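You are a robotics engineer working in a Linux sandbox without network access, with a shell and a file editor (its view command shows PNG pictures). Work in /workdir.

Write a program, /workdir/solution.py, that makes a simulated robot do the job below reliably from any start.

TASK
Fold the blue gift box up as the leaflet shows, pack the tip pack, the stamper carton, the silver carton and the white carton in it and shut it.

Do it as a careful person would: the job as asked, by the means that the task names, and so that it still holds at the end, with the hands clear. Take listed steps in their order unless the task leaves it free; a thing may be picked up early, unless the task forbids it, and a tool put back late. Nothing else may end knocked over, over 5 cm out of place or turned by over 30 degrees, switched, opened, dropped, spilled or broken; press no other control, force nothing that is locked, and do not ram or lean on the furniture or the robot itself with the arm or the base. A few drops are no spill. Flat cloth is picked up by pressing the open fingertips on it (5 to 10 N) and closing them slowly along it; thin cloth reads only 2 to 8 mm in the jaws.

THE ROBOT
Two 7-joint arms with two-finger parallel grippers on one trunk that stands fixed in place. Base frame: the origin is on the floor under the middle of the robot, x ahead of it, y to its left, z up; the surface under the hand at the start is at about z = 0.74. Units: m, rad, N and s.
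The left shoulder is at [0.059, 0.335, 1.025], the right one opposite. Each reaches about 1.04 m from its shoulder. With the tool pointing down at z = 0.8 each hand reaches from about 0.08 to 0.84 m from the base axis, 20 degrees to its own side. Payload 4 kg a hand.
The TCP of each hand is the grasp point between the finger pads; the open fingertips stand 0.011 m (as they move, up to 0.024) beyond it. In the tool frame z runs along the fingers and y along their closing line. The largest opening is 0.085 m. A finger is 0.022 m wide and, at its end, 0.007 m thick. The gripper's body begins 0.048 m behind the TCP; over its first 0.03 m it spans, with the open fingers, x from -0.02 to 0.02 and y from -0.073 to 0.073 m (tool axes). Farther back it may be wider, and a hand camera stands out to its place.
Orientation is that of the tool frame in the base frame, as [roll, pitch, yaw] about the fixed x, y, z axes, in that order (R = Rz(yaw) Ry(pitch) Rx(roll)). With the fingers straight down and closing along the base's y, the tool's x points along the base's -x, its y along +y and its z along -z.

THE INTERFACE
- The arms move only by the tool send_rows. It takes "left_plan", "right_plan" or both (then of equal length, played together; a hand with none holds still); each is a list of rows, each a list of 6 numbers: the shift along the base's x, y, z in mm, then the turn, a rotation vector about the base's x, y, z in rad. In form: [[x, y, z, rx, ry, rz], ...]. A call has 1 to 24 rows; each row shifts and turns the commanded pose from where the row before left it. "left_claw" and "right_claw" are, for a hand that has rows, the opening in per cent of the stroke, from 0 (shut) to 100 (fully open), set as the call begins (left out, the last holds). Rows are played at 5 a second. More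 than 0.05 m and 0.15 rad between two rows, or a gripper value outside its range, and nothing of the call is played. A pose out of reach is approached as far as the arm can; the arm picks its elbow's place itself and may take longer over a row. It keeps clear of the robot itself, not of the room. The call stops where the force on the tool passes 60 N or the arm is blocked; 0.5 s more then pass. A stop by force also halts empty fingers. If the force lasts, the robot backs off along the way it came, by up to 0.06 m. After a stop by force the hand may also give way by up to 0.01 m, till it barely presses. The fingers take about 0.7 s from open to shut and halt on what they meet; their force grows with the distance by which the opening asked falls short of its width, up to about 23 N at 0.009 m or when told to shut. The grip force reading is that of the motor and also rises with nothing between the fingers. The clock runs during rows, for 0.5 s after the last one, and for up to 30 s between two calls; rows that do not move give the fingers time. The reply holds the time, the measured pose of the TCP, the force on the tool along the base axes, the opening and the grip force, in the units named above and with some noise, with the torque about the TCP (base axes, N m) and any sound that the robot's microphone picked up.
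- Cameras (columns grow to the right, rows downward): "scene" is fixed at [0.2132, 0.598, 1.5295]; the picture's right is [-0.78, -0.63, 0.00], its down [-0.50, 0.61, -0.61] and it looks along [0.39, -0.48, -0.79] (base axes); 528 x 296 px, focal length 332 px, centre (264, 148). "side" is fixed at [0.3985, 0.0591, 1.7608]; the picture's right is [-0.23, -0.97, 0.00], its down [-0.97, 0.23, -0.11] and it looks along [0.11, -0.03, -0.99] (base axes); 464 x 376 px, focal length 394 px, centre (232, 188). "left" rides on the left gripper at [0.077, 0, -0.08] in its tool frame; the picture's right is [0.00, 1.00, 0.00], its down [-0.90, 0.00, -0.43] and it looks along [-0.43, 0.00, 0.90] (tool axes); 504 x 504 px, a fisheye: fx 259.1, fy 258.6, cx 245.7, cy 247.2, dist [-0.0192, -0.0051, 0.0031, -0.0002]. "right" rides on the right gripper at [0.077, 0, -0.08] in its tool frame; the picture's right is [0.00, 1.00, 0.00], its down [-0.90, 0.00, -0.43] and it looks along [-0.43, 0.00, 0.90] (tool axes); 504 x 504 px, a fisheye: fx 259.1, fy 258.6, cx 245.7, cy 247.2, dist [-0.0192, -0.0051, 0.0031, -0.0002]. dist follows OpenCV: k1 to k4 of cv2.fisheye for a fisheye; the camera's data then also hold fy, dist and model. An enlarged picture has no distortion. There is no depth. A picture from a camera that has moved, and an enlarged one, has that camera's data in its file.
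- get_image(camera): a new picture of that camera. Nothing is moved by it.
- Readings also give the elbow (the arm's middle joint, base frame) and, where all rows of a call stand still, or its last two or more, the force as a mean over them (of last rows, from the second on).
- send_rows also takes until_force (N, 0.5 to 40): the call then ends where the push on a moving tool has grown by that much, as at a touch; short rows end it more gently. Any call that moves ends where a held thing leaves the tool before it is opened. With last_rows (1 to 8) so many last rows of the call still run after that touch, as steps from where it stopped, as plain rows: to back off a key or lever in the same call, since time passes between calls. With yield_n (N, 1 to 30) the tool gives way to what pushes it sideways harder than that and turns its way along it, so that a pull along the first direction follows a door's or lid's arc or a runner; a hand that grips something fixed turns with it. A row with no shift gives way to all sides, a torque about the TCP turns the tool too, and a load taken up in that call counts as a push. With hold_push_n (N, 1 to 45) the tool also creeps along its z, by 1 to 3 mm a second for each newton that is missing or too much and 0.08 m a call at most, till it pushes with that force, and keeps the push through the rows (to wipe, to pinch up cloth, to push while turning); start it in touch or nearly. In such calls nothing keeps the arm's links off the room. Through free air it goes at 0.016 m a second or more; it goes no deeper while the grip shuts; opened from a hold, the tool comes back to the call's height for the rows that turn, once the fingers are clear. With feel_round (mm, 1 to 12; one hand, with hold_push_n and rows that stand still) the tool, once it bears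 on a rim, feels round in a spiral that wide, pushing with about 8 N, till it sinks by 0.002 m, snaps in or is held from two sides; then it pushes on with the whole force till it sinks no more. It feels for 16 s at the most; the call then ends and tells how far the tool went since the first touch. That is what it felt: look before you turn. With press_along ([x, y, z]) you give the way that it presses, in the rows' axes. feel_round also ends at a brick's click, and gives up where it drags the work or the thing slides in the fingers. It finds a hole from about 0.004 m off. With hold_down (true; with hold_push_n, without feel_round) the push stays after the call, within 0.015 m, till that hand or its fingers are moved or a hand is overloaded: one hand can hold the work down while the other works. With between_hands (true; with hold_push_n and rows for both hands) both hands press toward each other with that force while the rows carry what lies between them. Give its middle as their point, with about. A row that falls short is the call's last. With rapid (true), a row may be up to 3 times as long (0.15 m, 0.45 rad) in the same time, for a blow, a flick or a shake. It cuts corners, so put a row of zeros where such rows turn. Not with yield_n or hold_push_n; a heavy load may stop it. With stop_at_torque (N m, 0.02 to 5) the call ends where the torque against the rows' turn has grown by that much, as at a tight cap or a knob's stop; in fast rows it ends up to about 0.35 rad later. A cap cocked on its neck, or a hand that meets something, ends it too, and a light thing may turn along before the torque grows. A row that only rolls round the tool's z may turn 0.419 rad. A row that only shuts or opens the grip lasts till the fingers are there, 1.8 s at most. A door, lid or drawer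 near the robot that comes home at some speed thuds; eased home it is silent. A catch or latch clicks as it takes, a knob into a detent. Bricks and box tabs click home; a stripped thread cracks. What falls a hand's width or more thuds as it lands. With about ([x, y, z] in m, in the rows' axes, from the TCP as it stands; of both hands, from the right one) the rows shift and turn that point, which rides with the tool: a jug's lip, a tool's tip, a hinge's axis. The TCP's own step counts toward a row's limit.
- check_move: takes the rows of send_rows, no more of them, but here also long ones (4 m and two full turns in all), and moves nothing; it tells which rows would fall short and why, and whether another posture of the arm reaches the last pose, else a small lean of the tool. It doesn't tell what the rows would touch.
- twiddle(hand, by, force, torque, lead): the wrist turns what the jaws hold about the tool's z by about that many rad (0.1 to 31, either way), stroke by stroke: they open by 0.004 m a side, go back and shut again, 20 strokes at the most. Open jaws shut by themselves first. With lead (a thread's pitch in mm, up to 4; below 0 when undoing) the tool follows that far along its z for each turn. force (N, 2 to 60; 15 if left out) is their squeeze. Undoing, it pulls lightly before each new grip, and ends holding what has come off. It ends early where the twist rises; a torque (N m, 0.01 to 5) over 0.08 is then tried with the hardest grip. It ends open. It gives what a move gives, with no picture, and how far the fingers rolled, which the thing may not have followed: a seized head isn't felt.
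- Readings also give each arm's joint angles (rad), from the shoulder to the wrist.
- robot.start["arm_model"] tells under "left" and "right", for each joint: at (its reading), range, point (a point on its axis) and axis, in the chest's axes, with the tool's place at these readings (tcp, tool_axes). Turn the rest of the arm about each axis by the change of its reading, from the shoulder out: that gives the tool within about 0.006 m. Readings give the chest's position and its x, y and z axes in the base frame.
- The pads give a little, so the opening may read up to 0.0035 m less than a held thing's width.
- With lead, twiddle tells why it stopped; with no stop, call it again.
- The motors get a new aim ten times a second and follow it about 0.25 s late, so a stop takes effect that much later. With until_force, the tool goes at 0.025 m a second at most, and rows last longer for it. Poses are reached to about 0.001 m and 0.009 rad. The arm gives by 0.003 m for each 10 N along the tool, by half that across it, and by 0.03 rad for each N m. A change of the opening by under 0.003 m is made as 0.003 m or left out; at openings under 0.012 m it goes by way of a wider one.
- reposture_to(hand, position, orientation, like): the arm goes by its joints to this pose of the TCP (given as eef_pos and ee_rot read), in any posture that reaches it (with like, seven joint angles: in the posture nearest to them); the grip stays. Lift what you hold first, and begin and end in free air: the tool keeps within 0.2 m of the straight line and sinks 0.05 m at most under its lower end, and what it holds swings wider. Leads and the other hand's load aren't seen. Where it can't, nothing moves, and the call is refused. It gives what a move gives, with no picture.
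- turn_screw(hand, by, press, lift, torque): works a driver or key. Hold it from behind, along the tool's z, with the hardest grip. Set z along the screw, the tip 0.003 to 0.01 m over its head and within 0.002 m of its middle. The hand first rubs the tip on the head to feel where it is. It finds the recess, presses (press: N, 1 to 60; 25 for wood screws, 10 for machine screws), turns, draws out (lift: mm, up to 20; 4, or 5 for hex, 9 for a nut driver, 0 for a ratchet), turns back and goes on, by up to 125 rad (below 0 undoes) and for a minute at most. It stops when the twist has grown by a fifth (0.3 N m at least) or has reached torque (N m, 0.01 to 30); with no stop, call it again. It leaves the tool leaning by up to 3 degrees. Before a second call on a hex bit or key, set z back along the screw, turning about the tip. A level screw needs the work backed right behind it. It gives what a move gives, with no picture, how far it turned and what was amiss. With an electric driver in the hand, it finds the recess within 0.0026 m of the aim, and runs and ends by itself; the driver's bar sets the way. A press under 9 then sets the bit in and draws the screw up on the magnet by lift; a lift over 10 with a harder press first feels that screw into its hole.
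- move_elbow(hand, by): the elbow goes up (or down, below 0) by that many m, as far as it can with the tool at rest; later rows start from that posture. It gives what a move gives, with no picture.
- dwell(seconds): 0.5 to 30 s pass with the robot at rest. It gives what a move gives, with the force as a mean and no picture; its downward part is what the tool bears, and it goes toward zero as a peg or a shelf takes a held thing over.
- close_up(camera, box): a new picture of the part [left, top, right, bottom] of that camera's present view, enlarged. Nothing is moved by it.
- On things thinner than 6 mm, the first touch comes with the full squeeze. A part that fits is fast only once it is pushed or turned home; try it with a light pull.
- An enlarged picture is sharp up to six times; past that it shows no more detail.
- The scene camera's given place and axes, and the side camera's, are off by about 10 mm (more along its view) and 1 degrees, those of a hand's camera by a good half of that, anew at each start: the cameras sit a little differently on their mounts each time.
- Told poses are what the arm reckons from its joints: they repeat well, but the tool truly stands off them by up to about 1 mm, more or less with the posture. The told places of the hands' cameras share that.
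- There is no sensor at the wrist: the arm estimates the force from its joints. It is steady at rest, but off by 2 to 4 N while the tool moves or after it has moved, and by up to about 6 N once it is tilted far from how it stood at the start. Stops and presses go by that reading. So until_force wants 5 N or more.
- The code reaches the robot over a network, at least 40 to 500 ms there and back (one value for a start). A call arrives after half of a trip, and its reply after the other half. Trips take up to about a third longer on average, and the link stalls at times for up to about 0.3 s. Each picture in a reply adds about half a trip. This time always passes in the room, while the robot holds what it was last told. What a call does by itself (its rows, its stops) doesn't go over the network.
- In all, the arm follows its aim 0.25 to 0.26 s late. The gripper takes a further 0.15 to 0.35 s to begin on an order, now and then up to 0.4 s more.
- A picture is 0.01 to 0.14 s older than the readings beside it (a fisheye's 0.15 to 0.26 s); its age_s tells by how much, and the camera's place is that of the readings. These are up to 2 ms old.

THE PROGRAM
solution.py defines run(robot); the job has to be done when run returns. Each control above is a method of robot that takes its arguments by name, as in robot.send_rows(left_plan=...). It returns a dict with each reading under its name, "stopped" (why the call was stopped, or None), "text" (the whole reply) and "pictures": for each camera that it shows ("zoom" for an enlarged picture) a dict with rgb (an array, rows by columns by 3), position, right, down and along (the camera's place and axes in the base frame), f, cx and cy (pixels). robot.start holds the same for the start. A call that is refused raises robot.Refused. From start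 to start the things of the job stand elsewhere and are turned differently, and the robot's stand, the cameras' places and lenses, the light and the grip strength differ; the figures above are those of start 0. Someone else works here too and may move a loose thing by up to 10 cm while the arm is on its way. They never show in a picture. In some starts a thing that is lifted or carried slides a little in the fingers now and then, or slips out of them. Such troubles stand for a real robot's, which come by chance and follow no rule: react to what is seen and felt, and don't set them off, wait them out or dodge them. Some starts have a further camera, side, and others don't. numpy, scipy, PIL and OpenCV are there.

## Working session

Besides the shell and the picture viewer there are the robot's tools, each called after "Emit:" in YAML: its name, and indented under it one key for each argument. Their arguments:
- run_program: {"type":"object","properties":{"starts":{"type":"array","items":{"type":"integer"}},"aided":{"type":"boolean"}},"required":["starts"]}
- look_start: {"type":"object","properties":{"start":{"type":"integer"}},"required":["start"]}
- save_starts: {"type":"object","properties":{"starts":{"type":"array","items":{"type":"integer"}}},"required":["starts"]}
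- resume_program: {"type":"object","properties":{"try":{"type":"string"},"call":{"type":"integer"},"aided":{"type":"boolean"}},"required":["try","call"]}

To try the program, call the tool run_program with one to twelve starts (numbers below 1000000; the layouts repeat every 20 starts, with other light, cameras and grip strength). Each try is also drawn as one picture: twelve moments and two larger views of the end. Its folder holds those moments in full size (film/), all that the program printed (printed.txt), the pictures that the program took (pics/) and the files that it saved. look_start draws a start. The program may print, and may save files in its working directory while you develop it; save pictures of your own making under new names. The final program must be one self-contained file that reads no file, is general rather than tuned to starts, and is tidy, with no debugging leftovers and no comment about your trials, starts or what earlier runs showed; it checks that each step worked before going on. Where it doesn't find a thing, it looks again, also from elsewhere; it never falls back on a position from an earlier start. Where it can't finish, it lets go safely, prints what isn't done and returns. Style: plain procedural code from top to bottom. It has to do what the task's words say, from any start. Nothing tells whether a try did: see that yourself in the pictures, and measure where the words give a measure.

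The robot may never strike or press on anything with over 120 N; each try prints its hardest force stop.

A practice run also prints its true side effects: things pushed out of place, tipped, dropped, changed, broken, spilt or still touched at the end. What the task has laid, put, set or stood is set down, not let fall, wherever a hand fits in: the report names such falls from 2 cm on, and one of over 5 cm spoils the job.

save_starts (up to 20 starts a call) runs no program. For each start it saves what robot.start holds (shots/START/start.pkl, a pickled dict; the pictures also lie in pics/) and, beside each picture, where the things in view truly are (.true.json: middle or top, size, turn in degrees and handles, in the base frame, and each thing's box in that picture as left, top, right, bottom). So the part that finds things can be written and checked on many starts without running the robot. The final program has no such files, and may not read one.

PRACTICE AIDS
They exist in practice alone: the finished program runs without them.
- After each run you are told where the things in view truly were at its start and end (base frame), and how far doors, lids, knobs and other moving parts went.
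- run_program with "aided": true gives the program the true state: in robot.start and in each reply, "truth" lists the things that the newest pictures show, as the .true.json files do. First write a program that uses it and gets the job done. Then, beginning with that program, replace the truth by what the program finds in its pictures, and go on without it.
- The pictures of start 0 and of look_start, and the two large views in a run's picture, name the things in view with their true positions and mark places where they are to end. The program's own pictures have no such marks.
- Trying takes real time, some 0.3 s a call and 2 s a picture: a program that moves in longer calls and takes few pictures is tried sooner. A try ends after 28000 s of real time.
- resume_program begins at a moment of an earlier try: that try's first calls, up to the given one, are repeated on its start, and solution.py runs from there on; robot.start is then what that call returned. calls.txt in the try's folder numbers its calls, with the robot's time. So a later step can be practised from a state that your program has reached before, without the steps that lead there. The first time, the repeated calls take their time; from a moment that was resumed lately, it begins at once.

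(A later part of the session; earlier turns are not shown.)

```bash
cd /workdir && cat dev/pack.py dev/main.py
```

```text
SLOTS = {"tip pack": (-19.5, 5), "stamper carton": (22.5, 2), "silver carton": (-56, 0), "white carton": (56, 0)}


def within_reach(position, spin):
    """The right hand's pose there: upright, or leaning home where the arm wouldn't reach."""
    out = np.subtract(position, SHOULDERS["right"]) + (0, 0, WRIST)
    short = max(np.linalg.norm(out) - REACH + 8, 0.0)
    return np.array([*position, spin, *(-np.degrees(1.3 * short / WRIST) * out[:2] / np.linalg.norm(out[:2]))])


def over_item(place, height, back=0.0):
    spin = (place[3] + 210) % 180 - 120
    return within_reach(place[:3] + [*(-back * unit(spin)), height], spin)


def look_closely(name, guess):
    """Look at an item from straight above and aslant, and end with the open jaws over it."""
    pictures = []
    for height, back in ((125, 65), (62, 0)):
        go("right", [over_item(guess, height, back)], 85, rest=2)
        pictures.append(photo("right"))
    return fit_item(pictures, name, guess)


def look_around(y):
    pictures = []
    tuck_elbow("right")
    for x in sorted((420, 590), key=lambda x: abs(x - now["right"][0])):
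        go("right", [within_reach([x, y, TABLE + 260], 90)], 85, rest=2)
        tuck_elbow("right")
        pictures.append(photo("right"))
    return pictures


def find_item(name):
    """Where the item lies flat: looked for where it was last, then all over the table."""
    place, size = look_closely(name, now["items"][name]) if name in now["items"] else (None, None)
    for y in (-240, 0, -330, -120):
        if place is not None:
            break
        rise("right", 120)
        pictures = look_around(y)
        for other in sorted(ITEMS.keys() - now["items"].keys() | {name}):
            score, guess = match_top(pictures, other, ITEMS[other], np.array([530, y, BOARD + ITEMS[other][2]]), 310, 2.0, range(0, 180, 5))
            log('   rough', other, f'{score:.2f}', guess, item_error(other, guess))  # dbg
            if other == name and score > 0.2:
                place, size = look_closely(name, guess)
            elif score > (0.62 if ITEMS[other][1] > 30 else 0.4):
                now["items"][other] = guess
    if place is None:
        raise RuntimeError("it isn't to be seen lying flat")
    now["items"][name] = place
    return place, size


def find_fallen(name):
    """The item as a block in whatever attitude it has come to rest, seen from four sides."""
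    centre = last = now["items"][name][:3]
    for height in (175, 120):
        pictures = []
        for aside in ((0, 0), (-70, -70), (0, -125), (70, -70)):
            go("right", [within_reach([*(centre[:2] + aside), TABLE + height], 90)], 85, rest=2)
            pictures.append(photo("right"))
        centre = find_lump(pictures, name, last)
    score, solid = fit_solid(pictures, name, centre)
    keep_case(name, pictures, score, solid)  # dbg
    return solid if score > 0.72 else None


def note_place(name, solid):
    now["items"][name] = np.append(solid[0] + [0, 0, np.abs(solid[1][2]) @ solid[2] / 2], np.degrees(np.arctan2(*solid[1][1::-1, 0])))


def lies_in_slot(name, place, slack):
    off = to_frame(now["box"], place[:3])[:2] - SLOTS[name]
    return abs(off[0]) < slack and abs(off[1]) < slack + 5 and abs((place[3] - now["box"][3]) % 180 - 90) < 1.6 * slack


def failed_before(pose):
    return any(np.linalg.norm(pose - grip) < 12 for grip in now["failed grips"])


def grip_at(pose, width):
    now["failed grips"].append(pose)
    if go("right", [pose], pace=5.0, until_force=9):
        raise RuntimeError("the fingers met something on their way to it")
    go("right", [now["right"]], width - 12, rest=5)
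    st(f'grip {width}', 'right')  # dbg
    if not -5 < gap_of("right") - width < 3:
        raise RuntimeError("it wasn't caught")
    now["failed grips"].pop()
    now["set down"] = False


def carry(name, poses, **options):
    held = gap_of("right") - 5
    stopped = move({"right": poses}, held=held, **options)
    now["items"][name][:2] = now["right"][:2]
    if gap_of("right") <= held:
        st(f'slipped {stopped}', 'right')  # dbg
        raise RuntimeError("it has slipped from the fingers")
    if stopped and "until_force" not in options:
        touch_down("right", now["right"][2] - TABLE)
        require(stopped)


def release():
    st('down', 'right')  # dbg
    go("right", [now["right"]], gap_of("right") + 9, rest=4)
    now["set down"] = True
    rise("right", 100)


def set_aside(name, solid, lean):
    """Carry the held item to the free table in front of the box, turn it level and lay it down."""
    pose = pose_at([0, 0, 0], 90, (0, -lean))
    turn = axes_of(pose) @ axes_of(now["right"]).T
    laid = to_base(now["box"], [0, -155, np.abs(turn[2] @ solid[1]) @ solid[2] / 2]), turn @ solid[1], solid[2]
    pose[:3] = laid[0] - turn @ (solid[0] - now["right"][:3])
    carry(name, [shifted("right", [0, 0, 68])], pace=12.0)
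    carry(name, [pose + [0, 0, height, 0, 0, 0] for height in (75, 22)], pace=20.0)
    touch_down("right", 29)
    release()
    note_place(name, laid)


def nudge(name, solid):
    """Draw an item that can't be gripped toward its slot, with the fingertips lightly on its top."""
    note_place(name, solid)
    top = now["items"][name]
    spin = now["box"][3] + (top[3] - now["box"][3]) % 180 - 90
    go("right", [within_reach([*top[:2], height], spin) for height in (TABLE + 120, top[2] + 35)], 18, pace=20.0)
    if touch_down("right", 22, 5) > 18:
        raise RuntimeError("its top wasn't felt")
    go("right", [shifted("right", 2.5 * give("right"))], pace=3.0, rest=2)
    now["items"][name] = np.append(to_base(now["box"], [*SLOTS[name], top[2] - TABLE]), now["box"][3] + 90)
    go("right", [shifted("right", now["items"][name][:3] - top[:3]) + [0, 0, 0, now["box"][3] - spin, 0, 0]], pace=2.0, turn_pace=3.0, rest=2)
    st('nudged', 'right')  # dbg
    rise("right", 100)
    look()


def fetch_out(name, solid):
    """Take an item that lies awkwardly by whichever faces are free, and lay it in front of the box."""
    rise("right", 130)
    for pose, width, lean in plan_grips(name, solid):
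        before = pose[:3] - 50 * axes_of(pose)[:, 2]
        way = [np.array([*before[:2], height, *pose[3:]]) for height in (TABLE + 130, before[2])]
        log('   plan', to_frame(now['box'], pose[:3]), pose[3:], width, lean)  # dbg
        if not failed_before(pose) and in_reach("right", way + [pose]):
            go("right", way, width + 8, pace=25.0, rest=2)
            grip_at(pose, width)
            return set_aside(name, solid, lean)
    nudge(name, solid)


def lay_flat(name):
    """See how an item has come to rest after a mishap, lay it flat if it stands or leans, and tell where it lies."""
    look()
    for _ in range(3):
        solid = find_fallen(name)
        if solid is None:
            break
        note_place(name, solid)
        middle, up, size = solid[0], np.abs(solid[1][2]), solid[2]
        if up[0] < 0.15 and up.max() > 0.9 and middle[2] - up @ size / 2 < BOARD + 4:
            now["items"][name][2] = middle[2] + size[up.argmax()] / 2
            return now["items"][name].copy(), size[[0, 3 - up.argmax(), up.argmax()]]
        fetch_out(name, solid)
    return find_item(name)


def put_in(name, place, size):
    """Take an item by its ends, carry it low to the box and lower it, a little aside from its neighbour, into its slot."""
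    below, (u, v) = min(size[2] - 11, 10), SLOTS[name]
    pose, opening = over_item(place, below + tip_length(size[0]) - size[2]), min(size[0] + 24, 85)
    aside = u if any(SLOTS[other][0] / u > 1 for other in now["packed"]) else u + 6 * np.sign(u)
    if failed_before(pose) or min(clearance(pose, gap, obstacles(name)) for gap in (opening, size[0] + 2)) < 1:
        return fetch_out(name, solid_of(place, size))

    def underside_at(u, v, z):
        return pose_at([u, v, z + below], 0, gap=size[0])
    go("right", [over_item(place, 35)], opening, pace=15.0, rest=2)
    grip_at(pose, size[0])
    height = 42 if to_frame(now["box"], place[:3])[1] < -130 else 66
    carry(name, [shifted("right", [0, 0, underside_at(0, 0, height)[2] - pose[2]])], pace=15.0)
    carry(name, [underside_at(aside, -140, height), underside_at(aside, -120, 66)], pace=30.0, rest=2)
    find_box([photo(hand) for hand in HANDS])
    seen()  # dbg
    carry(name, [underside_at(aside, v, 66)], pace=20.0, rest=1)
    carry(name, [underside_at(aside, v, 20), underside_at(u, v, 6)], pace=5.0, until_force=6)
    height = tip_of("right")[2] - below - TABLE
    now["items"][name] = np.append(now["right"][:2], [TABLE + height + size[2], now["right"][3] + 90])
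    if height > 15:
        return set_aside(name, solid_of(now["items"][name], size), 0)
    if force("right")[2] < 5:
        touch_down("right", height + 3)
    now["items"][name][2] = TABLE + CARD + size[2]
    release()


def pack(name, slack):
    """Put the item in till it is seen to lie in its slot; one that fell there is taken up and set down again."""
    now.update({"set down": True, "failed grips": []})
    for tries_left in range(7, -1, -1):
        try:
            place, size = (lay_flat if name in now["upset"] else find_item)(name)
            now["packed"].pop(name, None)
            if lies_in_slot(name, place, 9) and tries_left < 3 or lies_in_slot(name, place, slack) and now["set down"]:
                now["packed"][name] = size
                return
            if tries_left:
                put_in(name, place, size)
        except RuntimeError as trouble:
            print(f"With the {name}: {trouble}")
            log('!!', trouble)  # dbg
            now["upset"] |= {name} & now["items"].keys()
            stand_clear()
    raise RuntimeError(f"the {name} doesn't lie in the box")


def on_lid(angle, reach=48.0):
    """The left hand's pose with its shut fingers on the lid's outside, while the back wall stands."""
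    away = 1.4 + 11 * abs(np.cos(np.radians(angle + 15)))
    return pose_at([0, *([66.6, 49.3] + reach * unit(90 + angle) + away * unit(angle))], 90, (0, 15))


def swing_lid():
    """Push the lid up from behind and over the box, while the right hand keeps the box from sliding off."""
    def behind(wall):
        reach, lean = np.interp(wall, [50, 90], [160, 100]), np.interp(wall, [40, 90], [40, 15])
        return pose_at([0, *([66.6, 1.4] + reach * unit(wall) + 12.5 * unit(wall - 90))], 90, (0, lean))
    go("right", [pose_at([0, -72.5, z], -90, (0, -25)) for z in (100, 60)], 0, pace=20.0)
    if not 8 < touch_down("right", 20) < 18:
        raise RuntimeError("the front wall wasn't felt")
    bear("right", 16)
    now["holder"] = "right"
    look()
    st('hold', 'right')  # dbg
    if np.any(np.abs(to_frame(now["box"], tip_of("right"))[:2] - (0, -72.5)) > (15, 5)):
        raise RuntimeError("the box has moved")
    first = now["creases"]["back wall"]
    go("left", [pose_at([0, 300, z], 90, (0, 40)) for z in (190, 55)], 0)
    go("left", [behind(wall) for wall in np.linspace(first - 8, 90, 10)], pace=12.0)
    st('lid up', 'left', 'right')  # dbg
    go("left", [on_lid(angle, 50) for angle in np.linspace(5, 65, 13)], pace=6.0)
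    wait(3)
    st('lid 65', 'left', 'right')  # dbg
    let_up("right", 3)
    now["holder"] = None


def shut_lid():
    def tucking(v, z, lean=-5):
        return pose_at([0, v, z], -90, (0, lean))
    look()
    swing_lid()
    go("right", [tucking(-94, 53, -25), tucking(-96, 75, -25), tucking(-103, 73)], pace=6.0)
    go("left", [on_lid(67)], pace=4.0)
    st('ready', 'left', 'right')  # dbg
    go("right", [tucking(-85, 69), tucking(-74, 64), tucking(-64, 59)], pace=4.0)
    st('tucked', 'left', 'right')  # dbg
    require(move({"left": [on_lid(73), on_lid(80)], "right": [tucking(-66, 55)]}, pace=2.0))
    st('lid 80', 'left', 'right')  # dbg
    go("right", [tucking(-91, 61), tucking(-111, 100)], pace=10.0)
    go("left", [on_lid(90)], pace=2.0)
    st('lid 90', 'left')  # dbg
    go("right", [tucking(-58, 100, -20), tucking(-58, 75, -20)], pace=15.0)
    touch_down("right", 28, 12)
    st('flush', 'left', 'right')  # dbg
    wait(4)
    require(move({hand: [shifted(hand, [0, 0, 60])] for hand in HANDS}, pace=6.0))
    st('off')  # dbg
    now["creases"].update(dict.fromkeys(PANELS.keys() - {"base"}, 90.0))
    wait(4)


def attempt(step, *creases):
    """Do a step, back off if it goes wrong, and see how its creases stand."""
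    try:
        step()
    except RuntimeError as trouble:
        print(f"At the {creases[0]}: {trouble}")
        log('!!', trouble)  # dbg
        stand_clear()
    look(*creases)


def fold(name, wanted, step, *others):
    """Work at a crease till it is seen to stay at the wanted angle; after three tries a little less will do."""
    stage(name + str(wanted))  # dbg
    for _ in range(3):
        if now["creases"].get(name, 0.0) < wanted:
            attempt(step, name, *others)
    if now["creases"][name] < 0.88 * wanted:
        raise RuntimeError(f"the {name} doesn't stay folded")


def fold_up():
    for _ in range(4):
        if "goal" not in now or np.abs(now["box"] - now["goal"]).max() > 25:
            attempt(slide_blank, "left side")
    if "goal" not in now or np.abs(now["box"] - now["goal"]).max() > 40:
        raise RuntimeError("the blank couldn't be slid into reach")
    for name in ("left side", "right side"):
        fold(name, 74, lambda: raise_side(name))
    for hand, name in (("left", "left back ear"), ("left", "right back ear"), ("right", "left front ear"), ("right", "right front ear")):
        fold(name, 65, lambda: fold_ear(hand, name))
    fold("front wall", 82, lock_front_wall)
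    fold("flap", 28, lambda: fold_lid_part("flap", 92, 2))
    fold("back wall", 3, lambda: raise_back_wall(90, 20, 0), "flap")
    for name in ("left wing", "right wing"):
        fold(name, 84, lambda: fold_lid_part(name, 162, 4))
    fold("flap", 50, lambda: fold_lid_part("flap", 112, 2))
    fold("back wall", 20, lambda: raise_back_wall(80, 40, 40))


def pack_up():
    let_go()
    look("back wall")
    for slack in (4.5, 9):
        for name in ITEMS:
            stage(name + str(slack))  # dbg
            pack(name, slack)
    rise("right", 120)


def shut():
    fold("lid", 86, shut_lid)


def run(robot):
    now.update(robot=robot, reply=robot.start, holder=None, creases={}, items={}, packed={}, upset=set(), mounts=dict.fromkeys(HANDS, np.zeros(6)))
    now.update({hand: measured(hand) for hand in HANDS})
    dbg_init()  # dbg
    steps = [("finding the blank", survey), ("folding the box", fold_up), ("packing it", pack_up), ("shutting it", shut)]
    try:
        while steps:
            if todo(steps[0][1].__name__):  # dbg
                steps[0][1]()
            steps.pop(0)
        stage('end')  # dbg
        print("The box is folded, packed and shut.")
    except (RuntimeError, robot.Refused) as trouble:
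        print(f"Not done: {', '.join(name for name, _ in steps)} ({trouble}).")
        log("Not done:", trouble)  # dbg
        stand_clear()
```

```bash
cd /workdir && cat dev/motion.py dev/items.py dev/loose.py
```

```text
import itertools
import re

import numpy as np
import cv2
from scipy import ndimage
from scipy.optimize import least_squares
from scipy.spatial.transform import Rotation

HANDS = ("left", "right")
DOWN = np.diag([-1.0, 1.0, -1.0])
SHOULDERS = {"left": (59.0, 335.0, 1025.0), "right": (59.0, -335.0, 1025.0)}
WRIST, REACH = 310.0, 738.0
now = {}


def rot_z(deg):
    c, s = np.cos(np.radians(deg)), np.sin(np.radians(deg))
    return np.array([[c, -s, 0.0], [s, c, 0.0], [0.0, 0.0, 1.0]])


def unit(deg):
    return np.array([np.cos(np.radians(deg)), np.sin(np.radians(deg))])


def lean_turn(lean):
    return Rotation.from_rotvec(np.radians([-lean[1], lean[0], 0.0])).as_matrix()


def axes_of(pose):
    return lean_turn(pose[4:6]) @ rot_z(pose[3] - 180.0) @ DOWN


def tip_length(gap):
    return np.sqrt(56.8 ** 2 - (gap / 2 - 5.44) ** 2) - 32.5


def to_base(frame, points):
    return np.asarray(points, float) @ rot_z(frame[3]).T + frame[:3]


def to_frame(frame, points):
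    return (np.asarray(points, float) - frame[:3]) @ rot_z(frame[3])


def pose_at(tip, spin, lean=(0, 0), gap=0.0, finger=None, frame=None):
    """finger: a direction (u, v); tip then means the inner edge of the fingertip on that side."""
    frame = now["box"] if frame is None else np.array(frame, float)
    turn = rot_z(frame[3])[:2, :2]
    pose = np.concatenate([to_base(frame, tip), [spin + frame[3]], turn @ np.array(lean, float)])
    axes = axes_of(pose)
    across = 0.0 if finger is None else np.sign(axes[:2, 1] @ turn @ finger) * gap / 2
    pose[:3] -= axes @ [0.0, across, tip_length(gap)]
    return pose


def pose_of(position, axes, about_spin):
    side = -axes[:2, 2]
    lean = side * np.degrees(np.arctan2(np.linalg.norm(side), -axes[2, 2])) / (np.linalg.norm(side) + 1e-12)
    ahead = lean_turn(lean).T @ axes[:, 0]
    spin = about_spin + (np.degrees(np.arctan2(ahead[1], ahead[0])) - about_spin + 180) % 360 - 180
    return np.concatenate([position, [spin], lean])


def measured(hand):
    position, axes = np.array(now["reply"][hand + "_eef_pos"]), Rotation.from_euler("xyz", now["reply"][hand + "_ee_rot"]).as_matrix()
    roll = np.degrees(now["reply"][hand + "_joint angles"][6])
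    forearm = position - now["reply"][hand + "_elbow"] - WRIST / 1000 * axes[:, 2]
    return pose_of(1000 * position, axes, np.degrees(np.arctan2(forearm[1], forearm[0])) + (roll if hand == "right" else -roll))


def spread(poses, pace, turn_pace):
    """Row numbers at which the poses are reached."""
    steps = np.diff(poses, axis=0)
    turns = np.hypot(steps[:, 3], np.linalg.norm(steps[:, 4:], axis=1))
    need = np.maximum(np.linalg.norm(steps[:, :3], axis=1) / pace, turns / turn_pace)
    return np.concatenate([[0.0], np.cumsum(need + 1e-6)])


def rows_along(route):
    return [(b[:3] - a[:3]).tolist() + Rotation.from_matrix(axes_of(b) @ axes_of(a).T).as_rotvec().tolist() for a, b in zip(route, route[1:])]


def in_reach(hand, poses):
    rows = rows_along([now[hand], (now[hand] + poses[0]) / 2, *poses])
    return "fall short" not in now["robot"].check_move(**{hand + "_plan": rows})["text"]


def move(plans, gaps=None, pace=45.0, turn_pace=8.0, rest=0, held=-1.0, **options):
    routes = {hand: np.vstack([now[hand], poses]) for hand, poses in plans.items()}
    marks = {hand: spread(route, pace, turn_pace) for hand, route in routes.items()}
    count = max(1, *(int(np.ceil(mark[-1] - 1e-3)) for mark in marks.values()))
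    for hand, mark in marks.items():
        at = np.append(np.linspace(0, mark[-1], count + 1), [mark[-1]] * rest)
        routes[hand] = np.array([np.interp(at, mark, column) for column in routes[hand].T]).T
    for first in range(0, count + rest, 24):
        call = dict(options)
        for hand, route in routes.items():
            call[hand + "_plan"] = rows_along(route[first:first + 25])
            if gaps and hand in gaps:
                call[hand + "_claw"] = float(np.clip(gaps[hand] / 0.85, 0, 100))
        now["reply"] = now["robot"].send_rows(**call)
        stopped = now["reply"]["stopped"] or next((line for line in now["reply"]["text"].splitlines() if "out of reach" in line), None)
        if stopped:
            row = first + int(re.search(r"row (\d+)|$", stopped).group(1) or 1)
            for hand, route in routes.items():
                now[hand] = measured(hand)
                if "until_force" in options:
                    way = route[-1, :3] - route[0, :3]
                    now[hand] = route[0] + (route[-1] - route[0]) * ((now[hand] - route[0])[:3] @ way) / (way @ way + 1e-9)
            if "left the tool" in stopped and gap_of("right") > held:
                return move({hand: route[row:] for hand, route in routes.items()}, gaps, pace, turn_pace, 0, held, **options)
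            return stopped
        for hand, route in routes.items():
            now[hand] = route[first:first + 25][-1].copy()
    return None


def require(stopped):
    if stopped:
        raise RuntimeError(f"a move was stopped: {stopped}")


def go(hand, poses, gap=None, **options):
    stopped = move({hand: poses}, None if gap is None else {hand: gap}, **options)
    require("until_force" not in options and stopped)
    return stopped


def move_both(left, right, gap, **options):
    require(move({"left": [left], "right": [right]}, dict.fromkeys(HANDS, gap), **options))


def shifted(hand, by):
    return now[hand] + np.concatenate([by, np.zeros(3)])


def touch_down(hand, depth, newtons=6):
    """How far the hand went down, of so far at most, till it touched."""
    before = now[hand][2]
    go(hand, [shifted(hand, [0, 0, -depth])], pace=3.0 if depth < 30 else 5.0, until_force=newtons)
    return before - now[hand][2]


def give(hand):
    """How far the hand must be sent to press one newton straight down, given the arm's springiness."""
    out = (now[hand][:3] - SHOULDERS[hand])[:2] / 1000
    return -(0.27 + 1.17 * out @ out) * np.append(0.38 * out / np.linalg.norm(out), 1.0)


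def bear(hand, newtons):
    way = give(hand)
    newtons = min(newtons, 25.0 / np.linalg.norm(way))
    go(hand, [shifted(hand, (newtons - 10) * way)], pace=5.0, rest=1)
    go(hand, [now[hand]], rest=5, hold_push_n=newtons, hold_down=True, press_along=(way / np.linalg.norm(way)).tolist())


def let_up(hand, height):
    rest = measured(hand)
    now[hand] = rest + np.append(force(hand)[2] * give(hand), np.zeros(3))
    go(hand, [rest], pace=5.0)
    settle(hand)
    go(hand, [shifted(hand, [0, 0, height])])


def settle(hand):
    now[hand] = measured(hand)


def force(hand):
    return np.array(now["reply"][hand + "_wrist_force"])


def gap_of(hand):
    return 1000 * now["reply"][hand + "_finger_gap"]


def tip_of(hand):
    pose = measured(hand)
    return pose[:3] + axes_of(pose)[:, 2] * tip_length(gap_of(hand))


def wait(seconds):
    now["reply"] = now["robot"].dwell(seconds=seconds)


def tuck_elbow(hand):
    now["reply"] = now["robot"].move_elbow(hand=hand, by=0.2)
    settle(hand)


def rise(hand, height):
    if now[hand][2] < TABLE + height:
        go(hand, [shifted(hand, [0, 0, TABLE + height - now[hand][2]])], pace=25.0)


def in_box(place):
    return bool(np.all(np.abs(to_frame(now["box"], place[:3])[:2]) < (80, 65)))


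def item_shade(picture, name):
    """About +1 on the item's own colour; the two plain cartons are told by their fine print."""
    green = picture["green"]
    if name == "tip pack":
        return np.clip((-0.045 - green) / 0.04, 0, 1) * picture["lit"] * (picture["tint"] < 0.3)
    if name == "stamper carton":
        return np.clip((green - 0.07) / 0.05, 0, 1) * picture["lit"]
    marks = cv2.morphologyEx(np.log(picture["light"] + 0.1), cv2.MORPH_BLACKHAT, np.ones((7, 7))) / 0.1
    blue = cv2.morphologyEx(picture["tint"], cv2.MORPH_TOPHAT, np.ones((9, 9))) / 0.05
    marks, blue = (cv2.dilate(np.clip(image - 0.5, 0, 1), np.ones((3, 3))) for image in (marks, blue))
    plain = (np.abs(green) < 0.06) & (picture["tint"] > 0.08) & (picture["light"] > 0.45)
    return (marks * plain * (0.3 + 0.7 * (blue if name == "white carton" else 1 - blue))).astype(np.float32)


def match_top(pictures, name, size, centre, half, step, yaws):
    """Near the centre and at its height: where a face of that size has the clearest four edges and the item's look."""
    n, (long, wide) = int((half + 45) / step), (int(round(side / step / 2)) for side in size[:2])
    area = (centre[0] - n * step, centre[1] - n * step, centre[0] + (n + 0.5) * step, centre[1] + (n + 0.5) * step)
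    grid = plan_grid(centre[2], step, area)
    plans = []
    for picture in pictures:
        pixels = project(picture, grid)
        plain = cv2.morphologyEx(sample(picture["rgb"], pixels), cv2.MORPH_CLOSE, np.ones((2 * int(3 / step) + 1,) * 2))
        colours = np.log(plain + np.float32(20)) @ np.float32([[0.4, -3, -2], [0.4, 0, 4], [0.4, 3, -2]])
        plans.append(cv2.GaussianBlur(np.dstack([colours, sample(item_shade(picture, name), pixels)]), (0, 0), max(0.7, 1.1 / step)))
    rim, best = int(14 / step), (-np.inf, None)
    for yaw in yaws:
        score = np.linalg.norm(grid - centre[:3], axis=-1) < half
        for other in now["packed"].keys() - {name}:
            score &= np.linalg.norm((grid - centre[:3] - to_frame(np.append(centre[:3], yaw), now["items"][other][:3]))[..., :2], axis=-1) > 12
        for plan in plans:
            turned = cv2.warpAffine(plan, cv2.getRotationMatrix2D((n, n), float(yaw), 1.0), plan.shape[:2])
            inside, around = (cv2.boxFilter(turned[..., 3], -1, (2 * (long + more) + 1, 2 * (wide + more) + 1), normalize=False) for more in (0, rim))
            sides = []
            for axis, window, offset in ((0, (2 * long - 3, 1), wide), (1, (1, 2 * wide - 3), long)):
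                line = cv2.blur(turned[..., :3], window)
                edge = np.linalg.norm(np.roll(line, 1, axis) - np.roll(line, -1, axis), axis=-1) * max(1, 1.3 / step)
                sides += [np.roll(edge / (edge + 0.25), shift, axis) for shift in (offset, -offset)]
            looks = inside / (4 * long * wide) - (around - inside) / (4 * rim * (long + wide + rim))
            score = score * (np.prod(sides, axis=0) ** 0.25 * np.maximum(0.4 + looks, 0)) ** (1 / len(plans))
        row, column = np.unravel_index(score.argmax(), score.shape)
        if score[row, column] > best[0]:
            best = score[row, column], np.append(to_base([*centre[:3], yaw], [(column - n) * step, (row - n) * step, 0]), yaw)
    return best


def fit_item(pictures, name, guess):
    """The middle of the item's top, its yaw and its size as it lies, if the pictures show it near the guess."""
    long, wide, high = ITEMS[name]
    ways = [(size, floor + size[2]) for size in [(long, wide, high)] + [(long, high, wide)] * (wide > high + 2)
            for floor in ([TABLE + CARD] if in_box(guess) else [BOARD, TABLE])]
    found = []
    for size, top in ways:
        _, rough = match_top(pictures, name, size, np.append(guess[:2], top), 28, 1.5, guess[3] + np.arange(-20, 21, 5))
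        found.append((*match_top(pictures, name, size, rough, 4, 0.5, rough[3] + np.arange(-4, 4.1, 1)), size))
    score, place, size = max(found, key=lambda match: match[0] * (1.1 if match[2] == ITEMS[name] else 1))
    keep_flat(name, pictures, guess)  # dbg
    log('   fit', name, ' '.join(f'{f[0]:.2f}' for f in found), place, size, item_error(name, place))  # dbg
    return (place, size) if score > (0.62 if wide > 30 else 0.5 if in_box(guess) else 0.36) else (None, None)


def solid_of(place, size):
    """A block, as its middle, axes and size, from the middle of its top and its yaw."""
    return place[:3] - [0, 0, size[2] / 2], rot_z(place[3]), np.array(size, float)


def obstacles(name):
    """The table, the box's standing walls and the other items, as blocks."""
    blocks = [([0, 0, -50], (2000, 2000, 100)), ([0, 0, 1], (163, 133, 4)), ([0, -63.2, 25], (163, 9.6, 51))]
    for sign in (-1, 1):
        blocks += [([81.5 * sign, 0, 25], (3, 127, 49)), ([57 * sign, 64.5, 25], (50, 7, 49))]
    return [(to_base(now["box"], middle), rot_z(now["box"][3]), np.array(size)) for middle, size in blocks] + [
        solid_of(place, now["packed"].get(other, ITEMS[other])) for other, place in now["items"].items() if other != name]


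def lattice(size, counts):
    return np.stack(np.meshgrid(*(np.linspace(-side / 2, side / 2, count) for side, count in zip(size, counts))), -1).reshape(-1, 3)


def distance_to(solid, points):
    beyond = np.abs((points - solid[0]) @ solid[1]) - solid[2] / 2
    return np.linalg.norm(np.maximum(beyond, 0), axis=-1) + np.minimum(beyond.max(-1), 0)


def ray_hits(solid, eye, rays):
    """How far along each ray meets the block, and how far within the block's outline it passes."""
    middle, half, along = (solid[1].T @ (solid[0] - eye))[:, None], solid[2][:, None] / 2, solid[1].T @ rays + 1e-9
    one, two = [1, 2, 0], [2, 0, 1]
    within = half[one] * abs(along[two]) + half[two] * abs(along[one]) - abs(middle[one] * along[two] - middle[two] * along[one])
    return (middle / along - half / abs(along)).max(0), (within / np.sqrt(1 - along ** 2 + 1e-6)).min(0)


def item_mask(picture, name):
    """1 on the item's colour and 0 beside it, and how far that can be trusted (not in glare or darkness, nor on its twin)."""
    tint, green = picture["tint"], picture["green"]
    if name == "tip pack":
        mask = np.minimum((-0.05 - green) / 0.03, (0.33 - tint) / 0.03)
    elif name == "stamper carton":
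        mask = np.minimum((green - 0.03) / 0.03, (tint - 0.3) / 0.05)
    else:
        mask = np.minimum.reduce([tint - 0.07, 0.36 - tint, 0.08 - np.abs(green), picture["light"] - 0.25]) / 0.04
        _, patches, stats, _ = cv2.connectedComponentsWithStats(cv2.morphologyEx((mask > 0).astype(np.uint8), cv2.MORPH_OPEN, np.ones((3, 3))))
        for board in 1 + np.flatnonzero(stats[1:, 2:4].max(-1) > 130):
            on = patches == board
            mask[on] = np.minimum(mask[on], (tint[on] - np.median(tint[on]) - 0.02) / 0.025)
    mask = cv2.morphologyEx(np.clip(mask, 0, 1).astype(np.float32), cv2.MORPH_OPEN, np.ones((3, 3)))
    trust = picture["lit"] * (picture["rgb"].min(2) < 235)
    trust[int(picture["cy"]) + 40:] = 0
    for twin, place in now["items"].items():
        if twin != name and ITEMS[twin] == ITEMS[name]:
            middle, axes, size = solid_of(place, ITEMS[twin])
            outline = cv2.convexHull(project(picture, middle + lattice(size + 5, (2, 2, 2)) @ axes.T).astype(np.float32))
            trust *= 1 - covered([outline], trust.shape)
    return cv2.morphologyEx(mask, cv2.MORPH_CLOSE, np.ones((7, 7))), trust


def sight_lines(pictures, name, centre, half, step):
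    """For each picture: its eye, rays through the place, how far they are free, what they show and how surely."""
    grid = plan_grid(centre[2], step, np.concatenate([centre[:2] - half, centre[:2] + half]))
    views = []
    for picture in pictures:
        eye, pixels = eye_of(picture), project(picture, grid)
        rays = (grid - eye).reshape(-1, 3).T / np.linalg.norm(grid - eye, axis=-1).ravel()
        hits = [ray_hits(solid, eye, rays) for solid in obstacles(name)[2:]]
        free = np.min([np.where(within > 0, far, 1e3) for far, within in hits], axis=0)
        views.append((eye, rays, free, *(sample(image, pixels).ravel() for image in item_mask(picture, name))))
    return views


def fit_solid(pictures, name, centre):
    """The item near the centre as a block at rest in any attitude, and how well that covers it in the pictures (0 to 1)."""
    blocks, size = obstacles(name), np.array(ITEMS[name], float)

    def misses(numbers, views, blur):
        middle, axes, halo = numbers[:3], cv2.Rodrigues(numbers[3:6] / 30)[0], numbers[6]
        points = middle + lattice(size, (9, 3, 3)) @ axes.T
        sunk = [3 * np.minimum(distance_to(block, points), 0) for block in blocks]
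        parts = [np.concatenate([*sunk, [8 * halo, np.sqrt(40 * abs(middle[2] - TABLE))]]) / blur]
        for eye, rays, free, mask, trust in views:
            far, within = ray_hits((middle, axes, size), eye, rays)
            parts.append(trust * (np.clip(0.5 + np.minimum(within + halo, free - far + blur) / (2 * blur), 0, 1) - mask))
        return np.concatenate(parts)

    def refined(numbers, views, blur):
        found = least_squares(misses, numbers, args=(views, blur), max_nfev=20)
        return found.cost, found.x, found.fun
    coarse = sight_lines(pictures, name, centre, 70, 3.0)
    tilts = [(0, 0), (90, 0), (0, 90)] + [tilt for angle in range(-75, 76, 15) if angle for tilt in ((angle, 0), (0, angle), (90, angle))]
    turns = [Rotation.from_euler("xyz", [*tilt, yaw], degrees=True) for tilt in tilts for yaw in range(0, 180, 15)]
    starts = [np.array([*centre[:2], TABLE + floor + np.abs(turn.as_matrix()[2]) @ size / 2, *(30 * turn.as_rotvec()), 0])
              for turn in turns for floor in (CARD, 22)]
    starts.sort(key=lambda numbers: np.square(misses(numbers, coarse, 5.0)).sum())
    _, numbers, _ = min((refined(numbers, coarse, 3.0) for numbers in starts[:12]), key=lambda found: found[0])
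    fine = sight_lines(pictures, name, numbers[:3], 55, 1.2)
    _, numbers, left = refined(numbers, fine, 1.0)
    shown = np.concatenate([mask * trust for *_, mask, trust in fine])
    return 1 - np.sum(left[-len(shown):] ** 2) / (shown @ shown + 1), (numbers[:3], cv2.Rodrigues(numbers[3:6] / 30)[0], size)


def find_lump(pictures, name, near):
    """The spot, not far from where the item was last, that shows its colour in all the pictures."""
    grid = np.array([plan_grid(TABLE + z, 5.0, np.concatenate([near[:2] - 150, near[:2] + 150])) for z in range(10, 70, 10)])
    masks = [np.multiply(*item_mask(picture, name)) for picture in pictures]
    shown = np.array([np.mean([sample(mask, project(picture, level)) for picture, mask in zip(pictures, masks)], axis=0) ** 3 for level in grid])
    score = ndimage.gaussian_filter(shown, (0.7, 1.5, 1.5)) - ndimage.gaussian_filter(shown, (0.7, 8, 8))
    peak = grid[np.unravel_index((score / (1 + np.sum((grid - near) ** 2, axis=-1) / 100 ** 2)).argmax(), score.shape)]
    return np.average(grid.reshape(-1, 3), axis=0, weights=((shown ** 2 + 1e-6) * (np.linalg.norm(grid - peak, axis=-1) < 55)).ravel())


def clearance(pose, gap, blocks):
    """How near the right hand's fingers, body and camera come to the blocks."""
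    x, share, back = (lattice((22, 1, 57), (5, 3, 20)) + (0, 0.5, 28.5)).T
    y = gap / 2 + share * np.interp(back, [6, 7, 30, 41, 45], [6.5, 12.5, 13, 25, 31.5])
    fingers = [np.column_stack([x, sign * y, tip_length(gap) - back]) for sign in (-1, 1)]
    points = np.vstack([*fingers, lattice((40, 146, 0), (8, 25, 1)) + (0, 0, -48), lattice((45, 40, 0), (9, 8, 1)) + (77, 0, -58)])
    return min(distance_to(block, pose[:3] + points @ axes_of(pose).T).min() for block in blocks)


def plan_grips(name, solid):
    """The free grips on a block, the best first: the hand's pose, the width gripped and the lean that lays it level."""
    (middle, axes, size), blocks, grips = solid, obstacles(name) + [solid], {}
    for across, sign, lean in itertools.product(np.flatnonzero(np.abs(axes[2]) < 0.6), (-1, 1), (0, 15, 30)):
        y, width = sign * axes[:, across], size[across]
        x = np.cross(y, [0, 0, -1]) / np.hypot(*y[:2])
        tool = np.column_stack([x, y, np.cross(x, y)]) @ Rotation.from_euler("y", -lean, degrees=True).as_matrix()
        length = axes[:, int(across == 0)] @ tool
        slant = (np.degrees(np.arctan2(length[2], length[0])) + 45) % 180 - 45
        level, free = np.clip(slant, 0, 35), {}
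        for spot in lattice(size - 4, np.where(np.arange(3) == across, 1, 7)) * (np.arange(3) != across):
            pose = pose_of(middle + axes @ spot - (tip_length(width) - 6) * tool[:, 2], tool, 45)
            pad = pose[:3] + (lattice((20, 0, 24), (6, 1, 7)) + (0, 0, tip_length(width) - 14)) @ tool.T
            touching, room = np.mean(distance_to(solid, pad) < 0), clearance(pose, width + 8, blocks)
            if touching > 0.2 and room > 0.5 and clearance(pose, width, blocks[:-1]) > 0:
                free[150 * min(touching, 0.5) + 20 * min(room, 3) - 0.5 * np.linalg.norm(spot)] = pose
        if free:
            awkward = abs(slant - level) + 0.3 * lean + 30 * abs(y[2]) + 15 * (across == 2) + 0.04 * abs(pose[3] - 45)
            grips[max(free) - awkward] = free[max(free)], width, level
    return [grips[worth] for worth in sorted(grips, reverse=True)]
```

```bash
cd /workdir && cat dev/fold.py
```

```text
def survey():
    """Find the flat blank, and learn from it how the hand cameras sit."""
    for hand in HANDS:
        tuck_elbow(hand)
    for x in (450, 520, 380):
        pictures = []
        for y, z, spin in ((330, 1000, 180), (60, 960, 180), (60, 1000, 0), (330, 960, 0)):
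            move_both([x, y, z, -spin, 0, 0], [x + 10, y - 270, z, spin, 0, 0], 85, rest=2)
            pictures += [photo(hand) for hand in HANDS]
        score, counts, box, mounts = find_blank(pictures)
        log('survey', score, counts, box, mounts)  # dbg
        if score > 0.8 and min(sum(counts[0::2]), sum(counts[1::2])) > 250:
            now.update(box=box, mounts=mounts, survey=pictures)
            return
    raise RuntimeError("no flat blank is to be seen")


def vantage(hand, height=230):
    """A pose from which the hand's camera sees the box; the left one stands farther back as the work goes on."""
    v, lean = (190, 20) if now["creases"].get("back wall", 0.0) > 20 else (130, 10) if "front wall" in now["creases"] else (60, 10)
    v, lean = (-80, -10) if hand == "right" else (v, lean)
    return pose_at([0, v, height], 90 * np.sign(lean), (0, lean), 85, frame=[*now["box"][:3], WORK[3]])


def look(*creases):
    """Look at the box from above with the hands that are free, and read these creases anew."""
    for height in (230, 300):
        free = [hand for hand in HANDS if hand != now["holder"]]
        require(move({hand: [vantage(hand, height)] for hand in free}, dict.fromkeys(free, 85), rest=2))
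        for hand in free:
            settle(hand)
        pictures = [photo(hand) for hand in HANDS]
        if find_box(pictures):
            for name in creases:
                read_crease(pictures, name, range(0, 91 if name in ("lid", "flap") else 121, 3))
            if creases:
                find_box(pictures)
            seen(creases)  # dbg
            return
    raise RuntimeError("the box isn't to be seen")


def press_on(hand, spot, toward, lean, gap):
    """Pin the card down at a spot with a hand that leans out of the other's way; false if it isn't felt there."""
    go(hand, [pose_at([*spot, 95], toward, lean * unit(toward), gap)], gap)
    go(hand, [shifted(hand, [0, 0, -40])])
    height = 55 - touch_down(hand, 62, 7)
    st(f'press {height:.1f}', hand)  # dbg
    if not -3 < height < 15:
        go(hand, [shifted(hand, [0, 0, 95 - height])])
        return False
    bear(hand, 35)
    now["holder"] = hand
    if spot[1] > 66:
        now["creases"]["base"] = now["creases"].pop("back wall", 0.0)
    return True


def let_go():
    hand, now["holder"] = now["holder"], None
    if "base" in now["creases"]:
        now["creases"]["back wall"] = now["creases"].pop("base")
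    if hand:
        let_up(hand, 5)
        go(hand, [shifted(hand, [0, 0, 90])], pace=20.0)


def stand_clear():
    """Open the jaws a little and lift both hands off the work."""
    let_go()
    wait(0.5)
    for hand in HANDS:
        settle(hand)
        move({hand: [now[hand]]}, {hand: gap_of(hand) + 12}, rest=3)
        move({hand: [shifted(hand, [0, 0, max(TABLE + 140 - now[hand][2], 0)])]}, pace=15.0)


def hold(hand, spot, toward, lean, gap):
    for _ in range(4):
        if now["holder"] == hand and np.linalg.norm(to_frame(now["box"], tip_of(hand))[:2] - spot) < 12:
            return
        if now["holder"]:
            let_go()
            look()
        press_on(hand, spot, toward, lean, gap)
        look()
    raise RuntimeError("the box couldn't be held down")


def stance(name):
    """The jaws' opening at a panel, and the lean that keeps the inner finger off the card."""
    return (85.0, 3.0) if PANELS[name][2][0] else (32.0, 8.0)


def beside(name, reach, height, gap=None):
    """The hand's pose with the outer finger's inner edge so far out from a panel's crease and so high."""
    (crease, out), (wide, lean) = PANELS[name][1:3], stance(name)
    return pose_at([*(crease + reach * out), height], 90 * abs(out[0]), lean * out, gap or wide, out)


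def pinching(name, height=18.0, gap=3.0):
    return beside(name, 1.5 + 18 * np.tan(np.radians(stance(name)[1])), height, gap)


def length_of(name):
    crease, out, outline = PANELS[name][1:]
    return ((outline - crease) @ out)[np.abs((outline - crease) @ out[::-1]) < 15].max()


def sweep(name, first, last, floor=0.0):
    """The finger's way as it pushes a panel from one angle to another: under its edge first, then behind its face."""
    degrees = np.linspace(first, last, int(abs(last - first) / 5) + 2)
    behind, angles, length = np.interp(degrees, [55, 60], [0, 1]), np.radians(degrees), length_of(name)
    reaches = (length - 11) * np.cos(angles) + 1.5 * behind * np.sin(angles)
    heights = (length - 5.5 - 5.5 * behind) * np.sin(angles) + floor * (1 - behind) + 1.5 * behind * (1 - np.cos(angles))
    return [beside(name, reach, height) for reach, height in zip(reaches, heights)]


def tip_up(hand, name):
    """Catch a panel's edge with the inside of a finger and push it up to 60 degrees, unless it stands higher."""
    angle, floor = now["creases"].get(name, 0.0), 0.0
    first, outside = max(angle - 10, 0.0), length_of(name) * np.cos(np.radians(min(angle, 90))) + 6
    go(hand, [beside(name, outside, 90)], stance(name)[0])
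    if first < 5:
        go(hand, [beside(name, outside, 9)])
        first, floor = 0.0, max(8 - touch_down(hand, 13), -3.0)
        go(hand, [beside(name, outside, floor), sweep(name, 0, 0, floor)[0]], pace=3.0)
        st(f'edge {name} {floor:.1f}', hand)  # dbg
    else:
        go(hand, [beside(name, outside, (length_of(name) - 11) * np.sin(np.radians(first)))], pace=15.0)
    go(hand, sweep(name, first, max(first, 60), floor), pace=4.0)
    return max(first, 60)


def fold_over(hand, name, top, seconds, newtons=0):
    """Fold a panel well past upright and keep it there a while, since the crease springs back."""
    go(hand, sweep(name, tip_up(hand, name), top), pace=8.0)
    if newtons:
        way = rot_z(now["box"][3]) @ [*(-0.45 * PANELS[name][2]), -0.9]
        go(hand, [now[hand]], rest=5 * seconds - 1, hold_push_n=newtons, press_along=way.tolist())
        st(f'over {name}', hand)  # dbg
        settle(hand)
    else:
        wait(seconds)
        st(f'over {name}', hand)  # dbg
    go(hand, sweep(name, top, 60) + [beside(name, 24, 36), beside(name, 24, 90)], pace=15.0)
    now["creases"][name] = 0.57 * top + newtons / 2


def take_panel(hand, name):
    """Stand a panel up and pinch it."""
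    go(hand, sweep(name, tip_up(hand, name), 110), pace=6.0)
    st(f'tipped {name}', hand)  # dbg
    go(hand, sweep(name, 110, 70) + [beside(name, 16, 66), beside(name, 40, 66), beside(name, 40, 18)], pace=12.0)
    st(f'backed {name}', hand)  # dbg
    go(hand, [pinching(name, gap=None)], pace=6.0)
    if stance(name)[0] > 32:
        go(hand, [pinching(name, gap=58), pinching(name, gap=32)], 32, pace=7.0, rest=1)
    go(hand, [pinching(name)], 0, pace=4.0, rest=2)
    st(f'pinch {name}', hand)  # dbg
    now["creases"][name] = 82.0
    return 1.0 < gap_of(hand) < 6


def slide_blank():
    """Stand the left side up and, by it, slide the blank to where both hands reach all of it."""
    toward = float(np.clip(-105 - now["box"][3], -90, 20))
    hold("right", 38 * unit(toward) + (10, 0), toward, 30, 60)
    places = plan_slide(now["survey"])
    if take_panel("left", "left side"):
        let_up("right", 5)
        now["holder"] = None
        go("right", [shifted("right", [0, 0, 90]), vantage("right") + [0, -120, 0, 0, 0, 0]])
        way = []
        for now["box"] in [now["box"], *places]:
            way.append(pinching("left side", 19.5))
        go("left", way, pace=12.0, turn_pace=4.0)
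        st('slid', 'left')  # dbg
        now["goal"] = places[-1]
    go("left", [now["left"]], 85, rest=3)
    go("left", [shifted("left", [0, 0, 70])], pace=15.0)
    now["creases"]["left side"] = 60.0


def raise_side(name):
    hold("right", (-15 * PANELS[name][2][0], -35), -90, 30, 60)
    fold_over("left", name, 130, 5, 12)


def fold_ear(hand, name):
    """Push an ear round with the shut fingers, low down so that its side doesn't tip over instead."""
    if hand == "left":
        hold("right", (-15, -35), -90, 30, 60)
    else:
        hold("left", (0, 25), 90, 20, 30)
    signs, top = np.sign(PANELS[name][1]), 142
    spin = 0 if name == "left back ear" else 90 * signs[1]

    def peg(angle, clear=0.0, height=None):
        place = [np.interp(angle, [0, 90, 150], [83, 84, 88]), 60.2] + 33 * unit(angle + 90) + (13.5 + clear) * unit(angle)
        lean = signs * [np.interp(angle, [0, 90, 150], [15 if spin else 5, 0, -4]), np.interp(angle, [0, 60], [8, 14])]
        return pose_at([*(signs * place), height or np.interp(angle, [40, 90], [9, 20])], spin, lean)
    go(hand, [peg(0, 18, 80)], 0)
    go(hand, [peg(0, 18)], pace=25.0)
    go(hand, [peg(angle) for angle in np.linspace(0, top, 11)], pace=12.0)
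    wait(4)
    st(f'ear {name}', hand)  # dbg
    go(hand, [peg(angle) for angle in np.arange(top, 59, -15)] + [peg(60, 0, 80)], pace=20.0)
    now["creases"][name] = 0.58 * top


def at_front(v, z, lean=(0, 0), gap=0.0, finger=-1):
    """The right hand's pose over the front wall, by the inner edge of its outer finger (or its inner one, +1)."""
    return pose_at([44, v, z], 0, lean, gap, (0, finger))


def roll_inner_wall():
    """Carry the front wall up by the inner wall, turn that over the ears, and end with a finger on either side."""
    if not take_panel("right", "inner wall"):
        return False
    go("right", [at_front(*([-66.6, 1.4] + 54.7 * unit(180 - wall) + 18 * unit(100 - wall / 5)), (0, wall / 5 - 10))
                 for wall in np.linspace(0, 92, 13)], pace=6.0)
    wait(4)
    st('carried', 'right')  # dbg
    over = [at_front(*([-64, 55] + 25 * unit(180 - angle) + 1.5 * unit(270 - angle)), (0, 5 - (angle - 100) * 0.19), 24) for angle in range(100, 181, 10)]
    go("right", over[:1], 24, pace=4.0, rest=2)
    go("right", over, pace=5.0)
    st('over', 'right')  # dbg
    go("right", [at_front(-39, 56.5, (0, -10))], 0, pace=4.0, rest=2)
    go("right", [at_front(-37, 56.5, (0, 6))], pace=4.0)
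    go("right", [at_front(-36, 56.5, (0, 6), 36, 1)], 36, pace=5.0, rest=2)
    st('reopen', 'right')  # dbg
    return True


def straddle_front_wall():
    """Take a rolled front wall that has sprung open between the fingers again."""
    def pushing(wall, gap=60.0):
        return at_front(*([-66.6, 1.4] + 38 * unit(180 - wall) + 1.5 * unit(270 - wall)), (0, -20), gap)
    first = now["creases"]["front wall"] - 15
    go("right", [pushing(first) + [0, 0, 70, 0, 0, 0]], 60)
    go("right", [pushing(wall) for wall in np.linspace(first, 90, 8)], pace=8.0)
    st('upright', 'right')  # dbg
    go("right", [pushing(90, 38)], 38, pace=4.0, rest=1)
    st('straddle', 'right')  # dbg
    return True


def lock_front_wall():
    """Squeeze the inner wall against the front wall, and press it down till its tabs are in their slots."""
    hold("left", (0, 25), 90, 20, 30)
    if not (straddle_front_wall if now["creases"].get("inner wall", 0.0) > 60 and now["creases"].get("front wall", 0.0) > 25 else roll_inner_wall)():
        raise RuntimeError("the inner wall wasn't caught")
    for gap, v, z in ((36, -73, 42), (30, -73, 32), (20, -72, 26), (0, -69, 25)):
        go("right", [at_front(v, z, (0, 0), max(gap, 9))], gap, pace=3.0, rest=2)
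        st(f'squeeze {gap}', 'right')  # dbg
    wait(3)
    st('waited', 'right')  # dbg
    go("right", [at_front(-68, 24, (12, 0), 9)], 15, turn_pace=4.0, rest=1)
    st('eased', 'right')  # dbg
    go("right", [now["right"]], 0, rest=5)
    st('shut', 'right')  # dbg
    let_go()
    ridge = [pose_at([-48, -62, z], 90, (-5, 10)) for z in (72, 35)]
    go("left", [pose_at([-48, 0, 90], 90, (-5, 20)), ridge[0]], 0, pace=20.0)
    go("left", [ridge[1]], pace=3.0, rest=2)
    st('ridge', 'left', 'right')  # dbg
    for _ in range(4):
        go("right", [shifted("right", 7 * give("right"))], pace=3.0, rest=2)
        st('rdown', 'left', 'right')  # dbg
    go("right", [now["right"]], 40, rest=4)
    st('open', 'left', 'right')  # dbg
    wait(3)
    go("left", [ridge[0]], pace=6.0)
    st('up', 'left', 'right')  # dbg
    go("left", [pose_at([0, 80, 120], 90, (0, 10))])
    go("right", [shifted("right", [0, 0, 80])], pace=15.0)
    now["creases"].update(dict.fromkeys([name for name in now["creases"] if "back ear" not in name] + ["front wall", "wall top", "inner wall"], 90.0))


def raise_back_wall(top, flap_at_top, back_to):
    """Carry the back wall up by the lid's flap, and ease it back to an angle."""
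    hold("right", (0, 15), -90, 20, 40)

    def held(wall, flap, reach=18.0, gap=0.0):
        return pose_at([0, *([66.6, 1.4] + 171.2 * unit(wall) + reach * unit(wall + flap))], 0, (0, 90 - wall - flap), gap)
    wall, flap = now["creases"].get("back wall", 0.0), max(now["creases"]["flap"], 62.0)
    go("left", [held(wall, flap, 80, 42)], 42)
    go("left", [held(wall, flap, 20, 42)], pace=10.0)
    go("left", [held(wall, flap)], 0, pace=4.0, rest=4)
    st('pinch flap', 'left')  # dbg
    if 1.0 < gap_of("left") < 6:
        way = [(angle, np.interp(angle, [wall, top], [flap, flap_at_top])) for angle in np.linspace(wall, top, 10)]
        go("left", [held(*angles) for angles in way], pace=15.0)
        wait(3 if back_to else 0.5)
        st('carried', 'left')  # dbg
        wall, flap = back_to, np.interp(back_to, [0, 40], [75, 58])
        go("left", [held(*angles) for angles in np.linspace(way[-1], (wall, flap), 8)], pace=15.0, rest=0 if back_to else 10)
        now["creases"].update({"back wall": 8 + back_to / 2, "flap": 52.0})
    go("left", [held(wall, flap, 20, 42)], 42, rest=3)
    go("left", [held(wall, flap, 80, 42)], pace=20.0)


def fold_lid_part(name, top, seconds):
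    hold("right", (0, 142), -90, 30, 40)
    fold_over("left", name, top, seconds)
```

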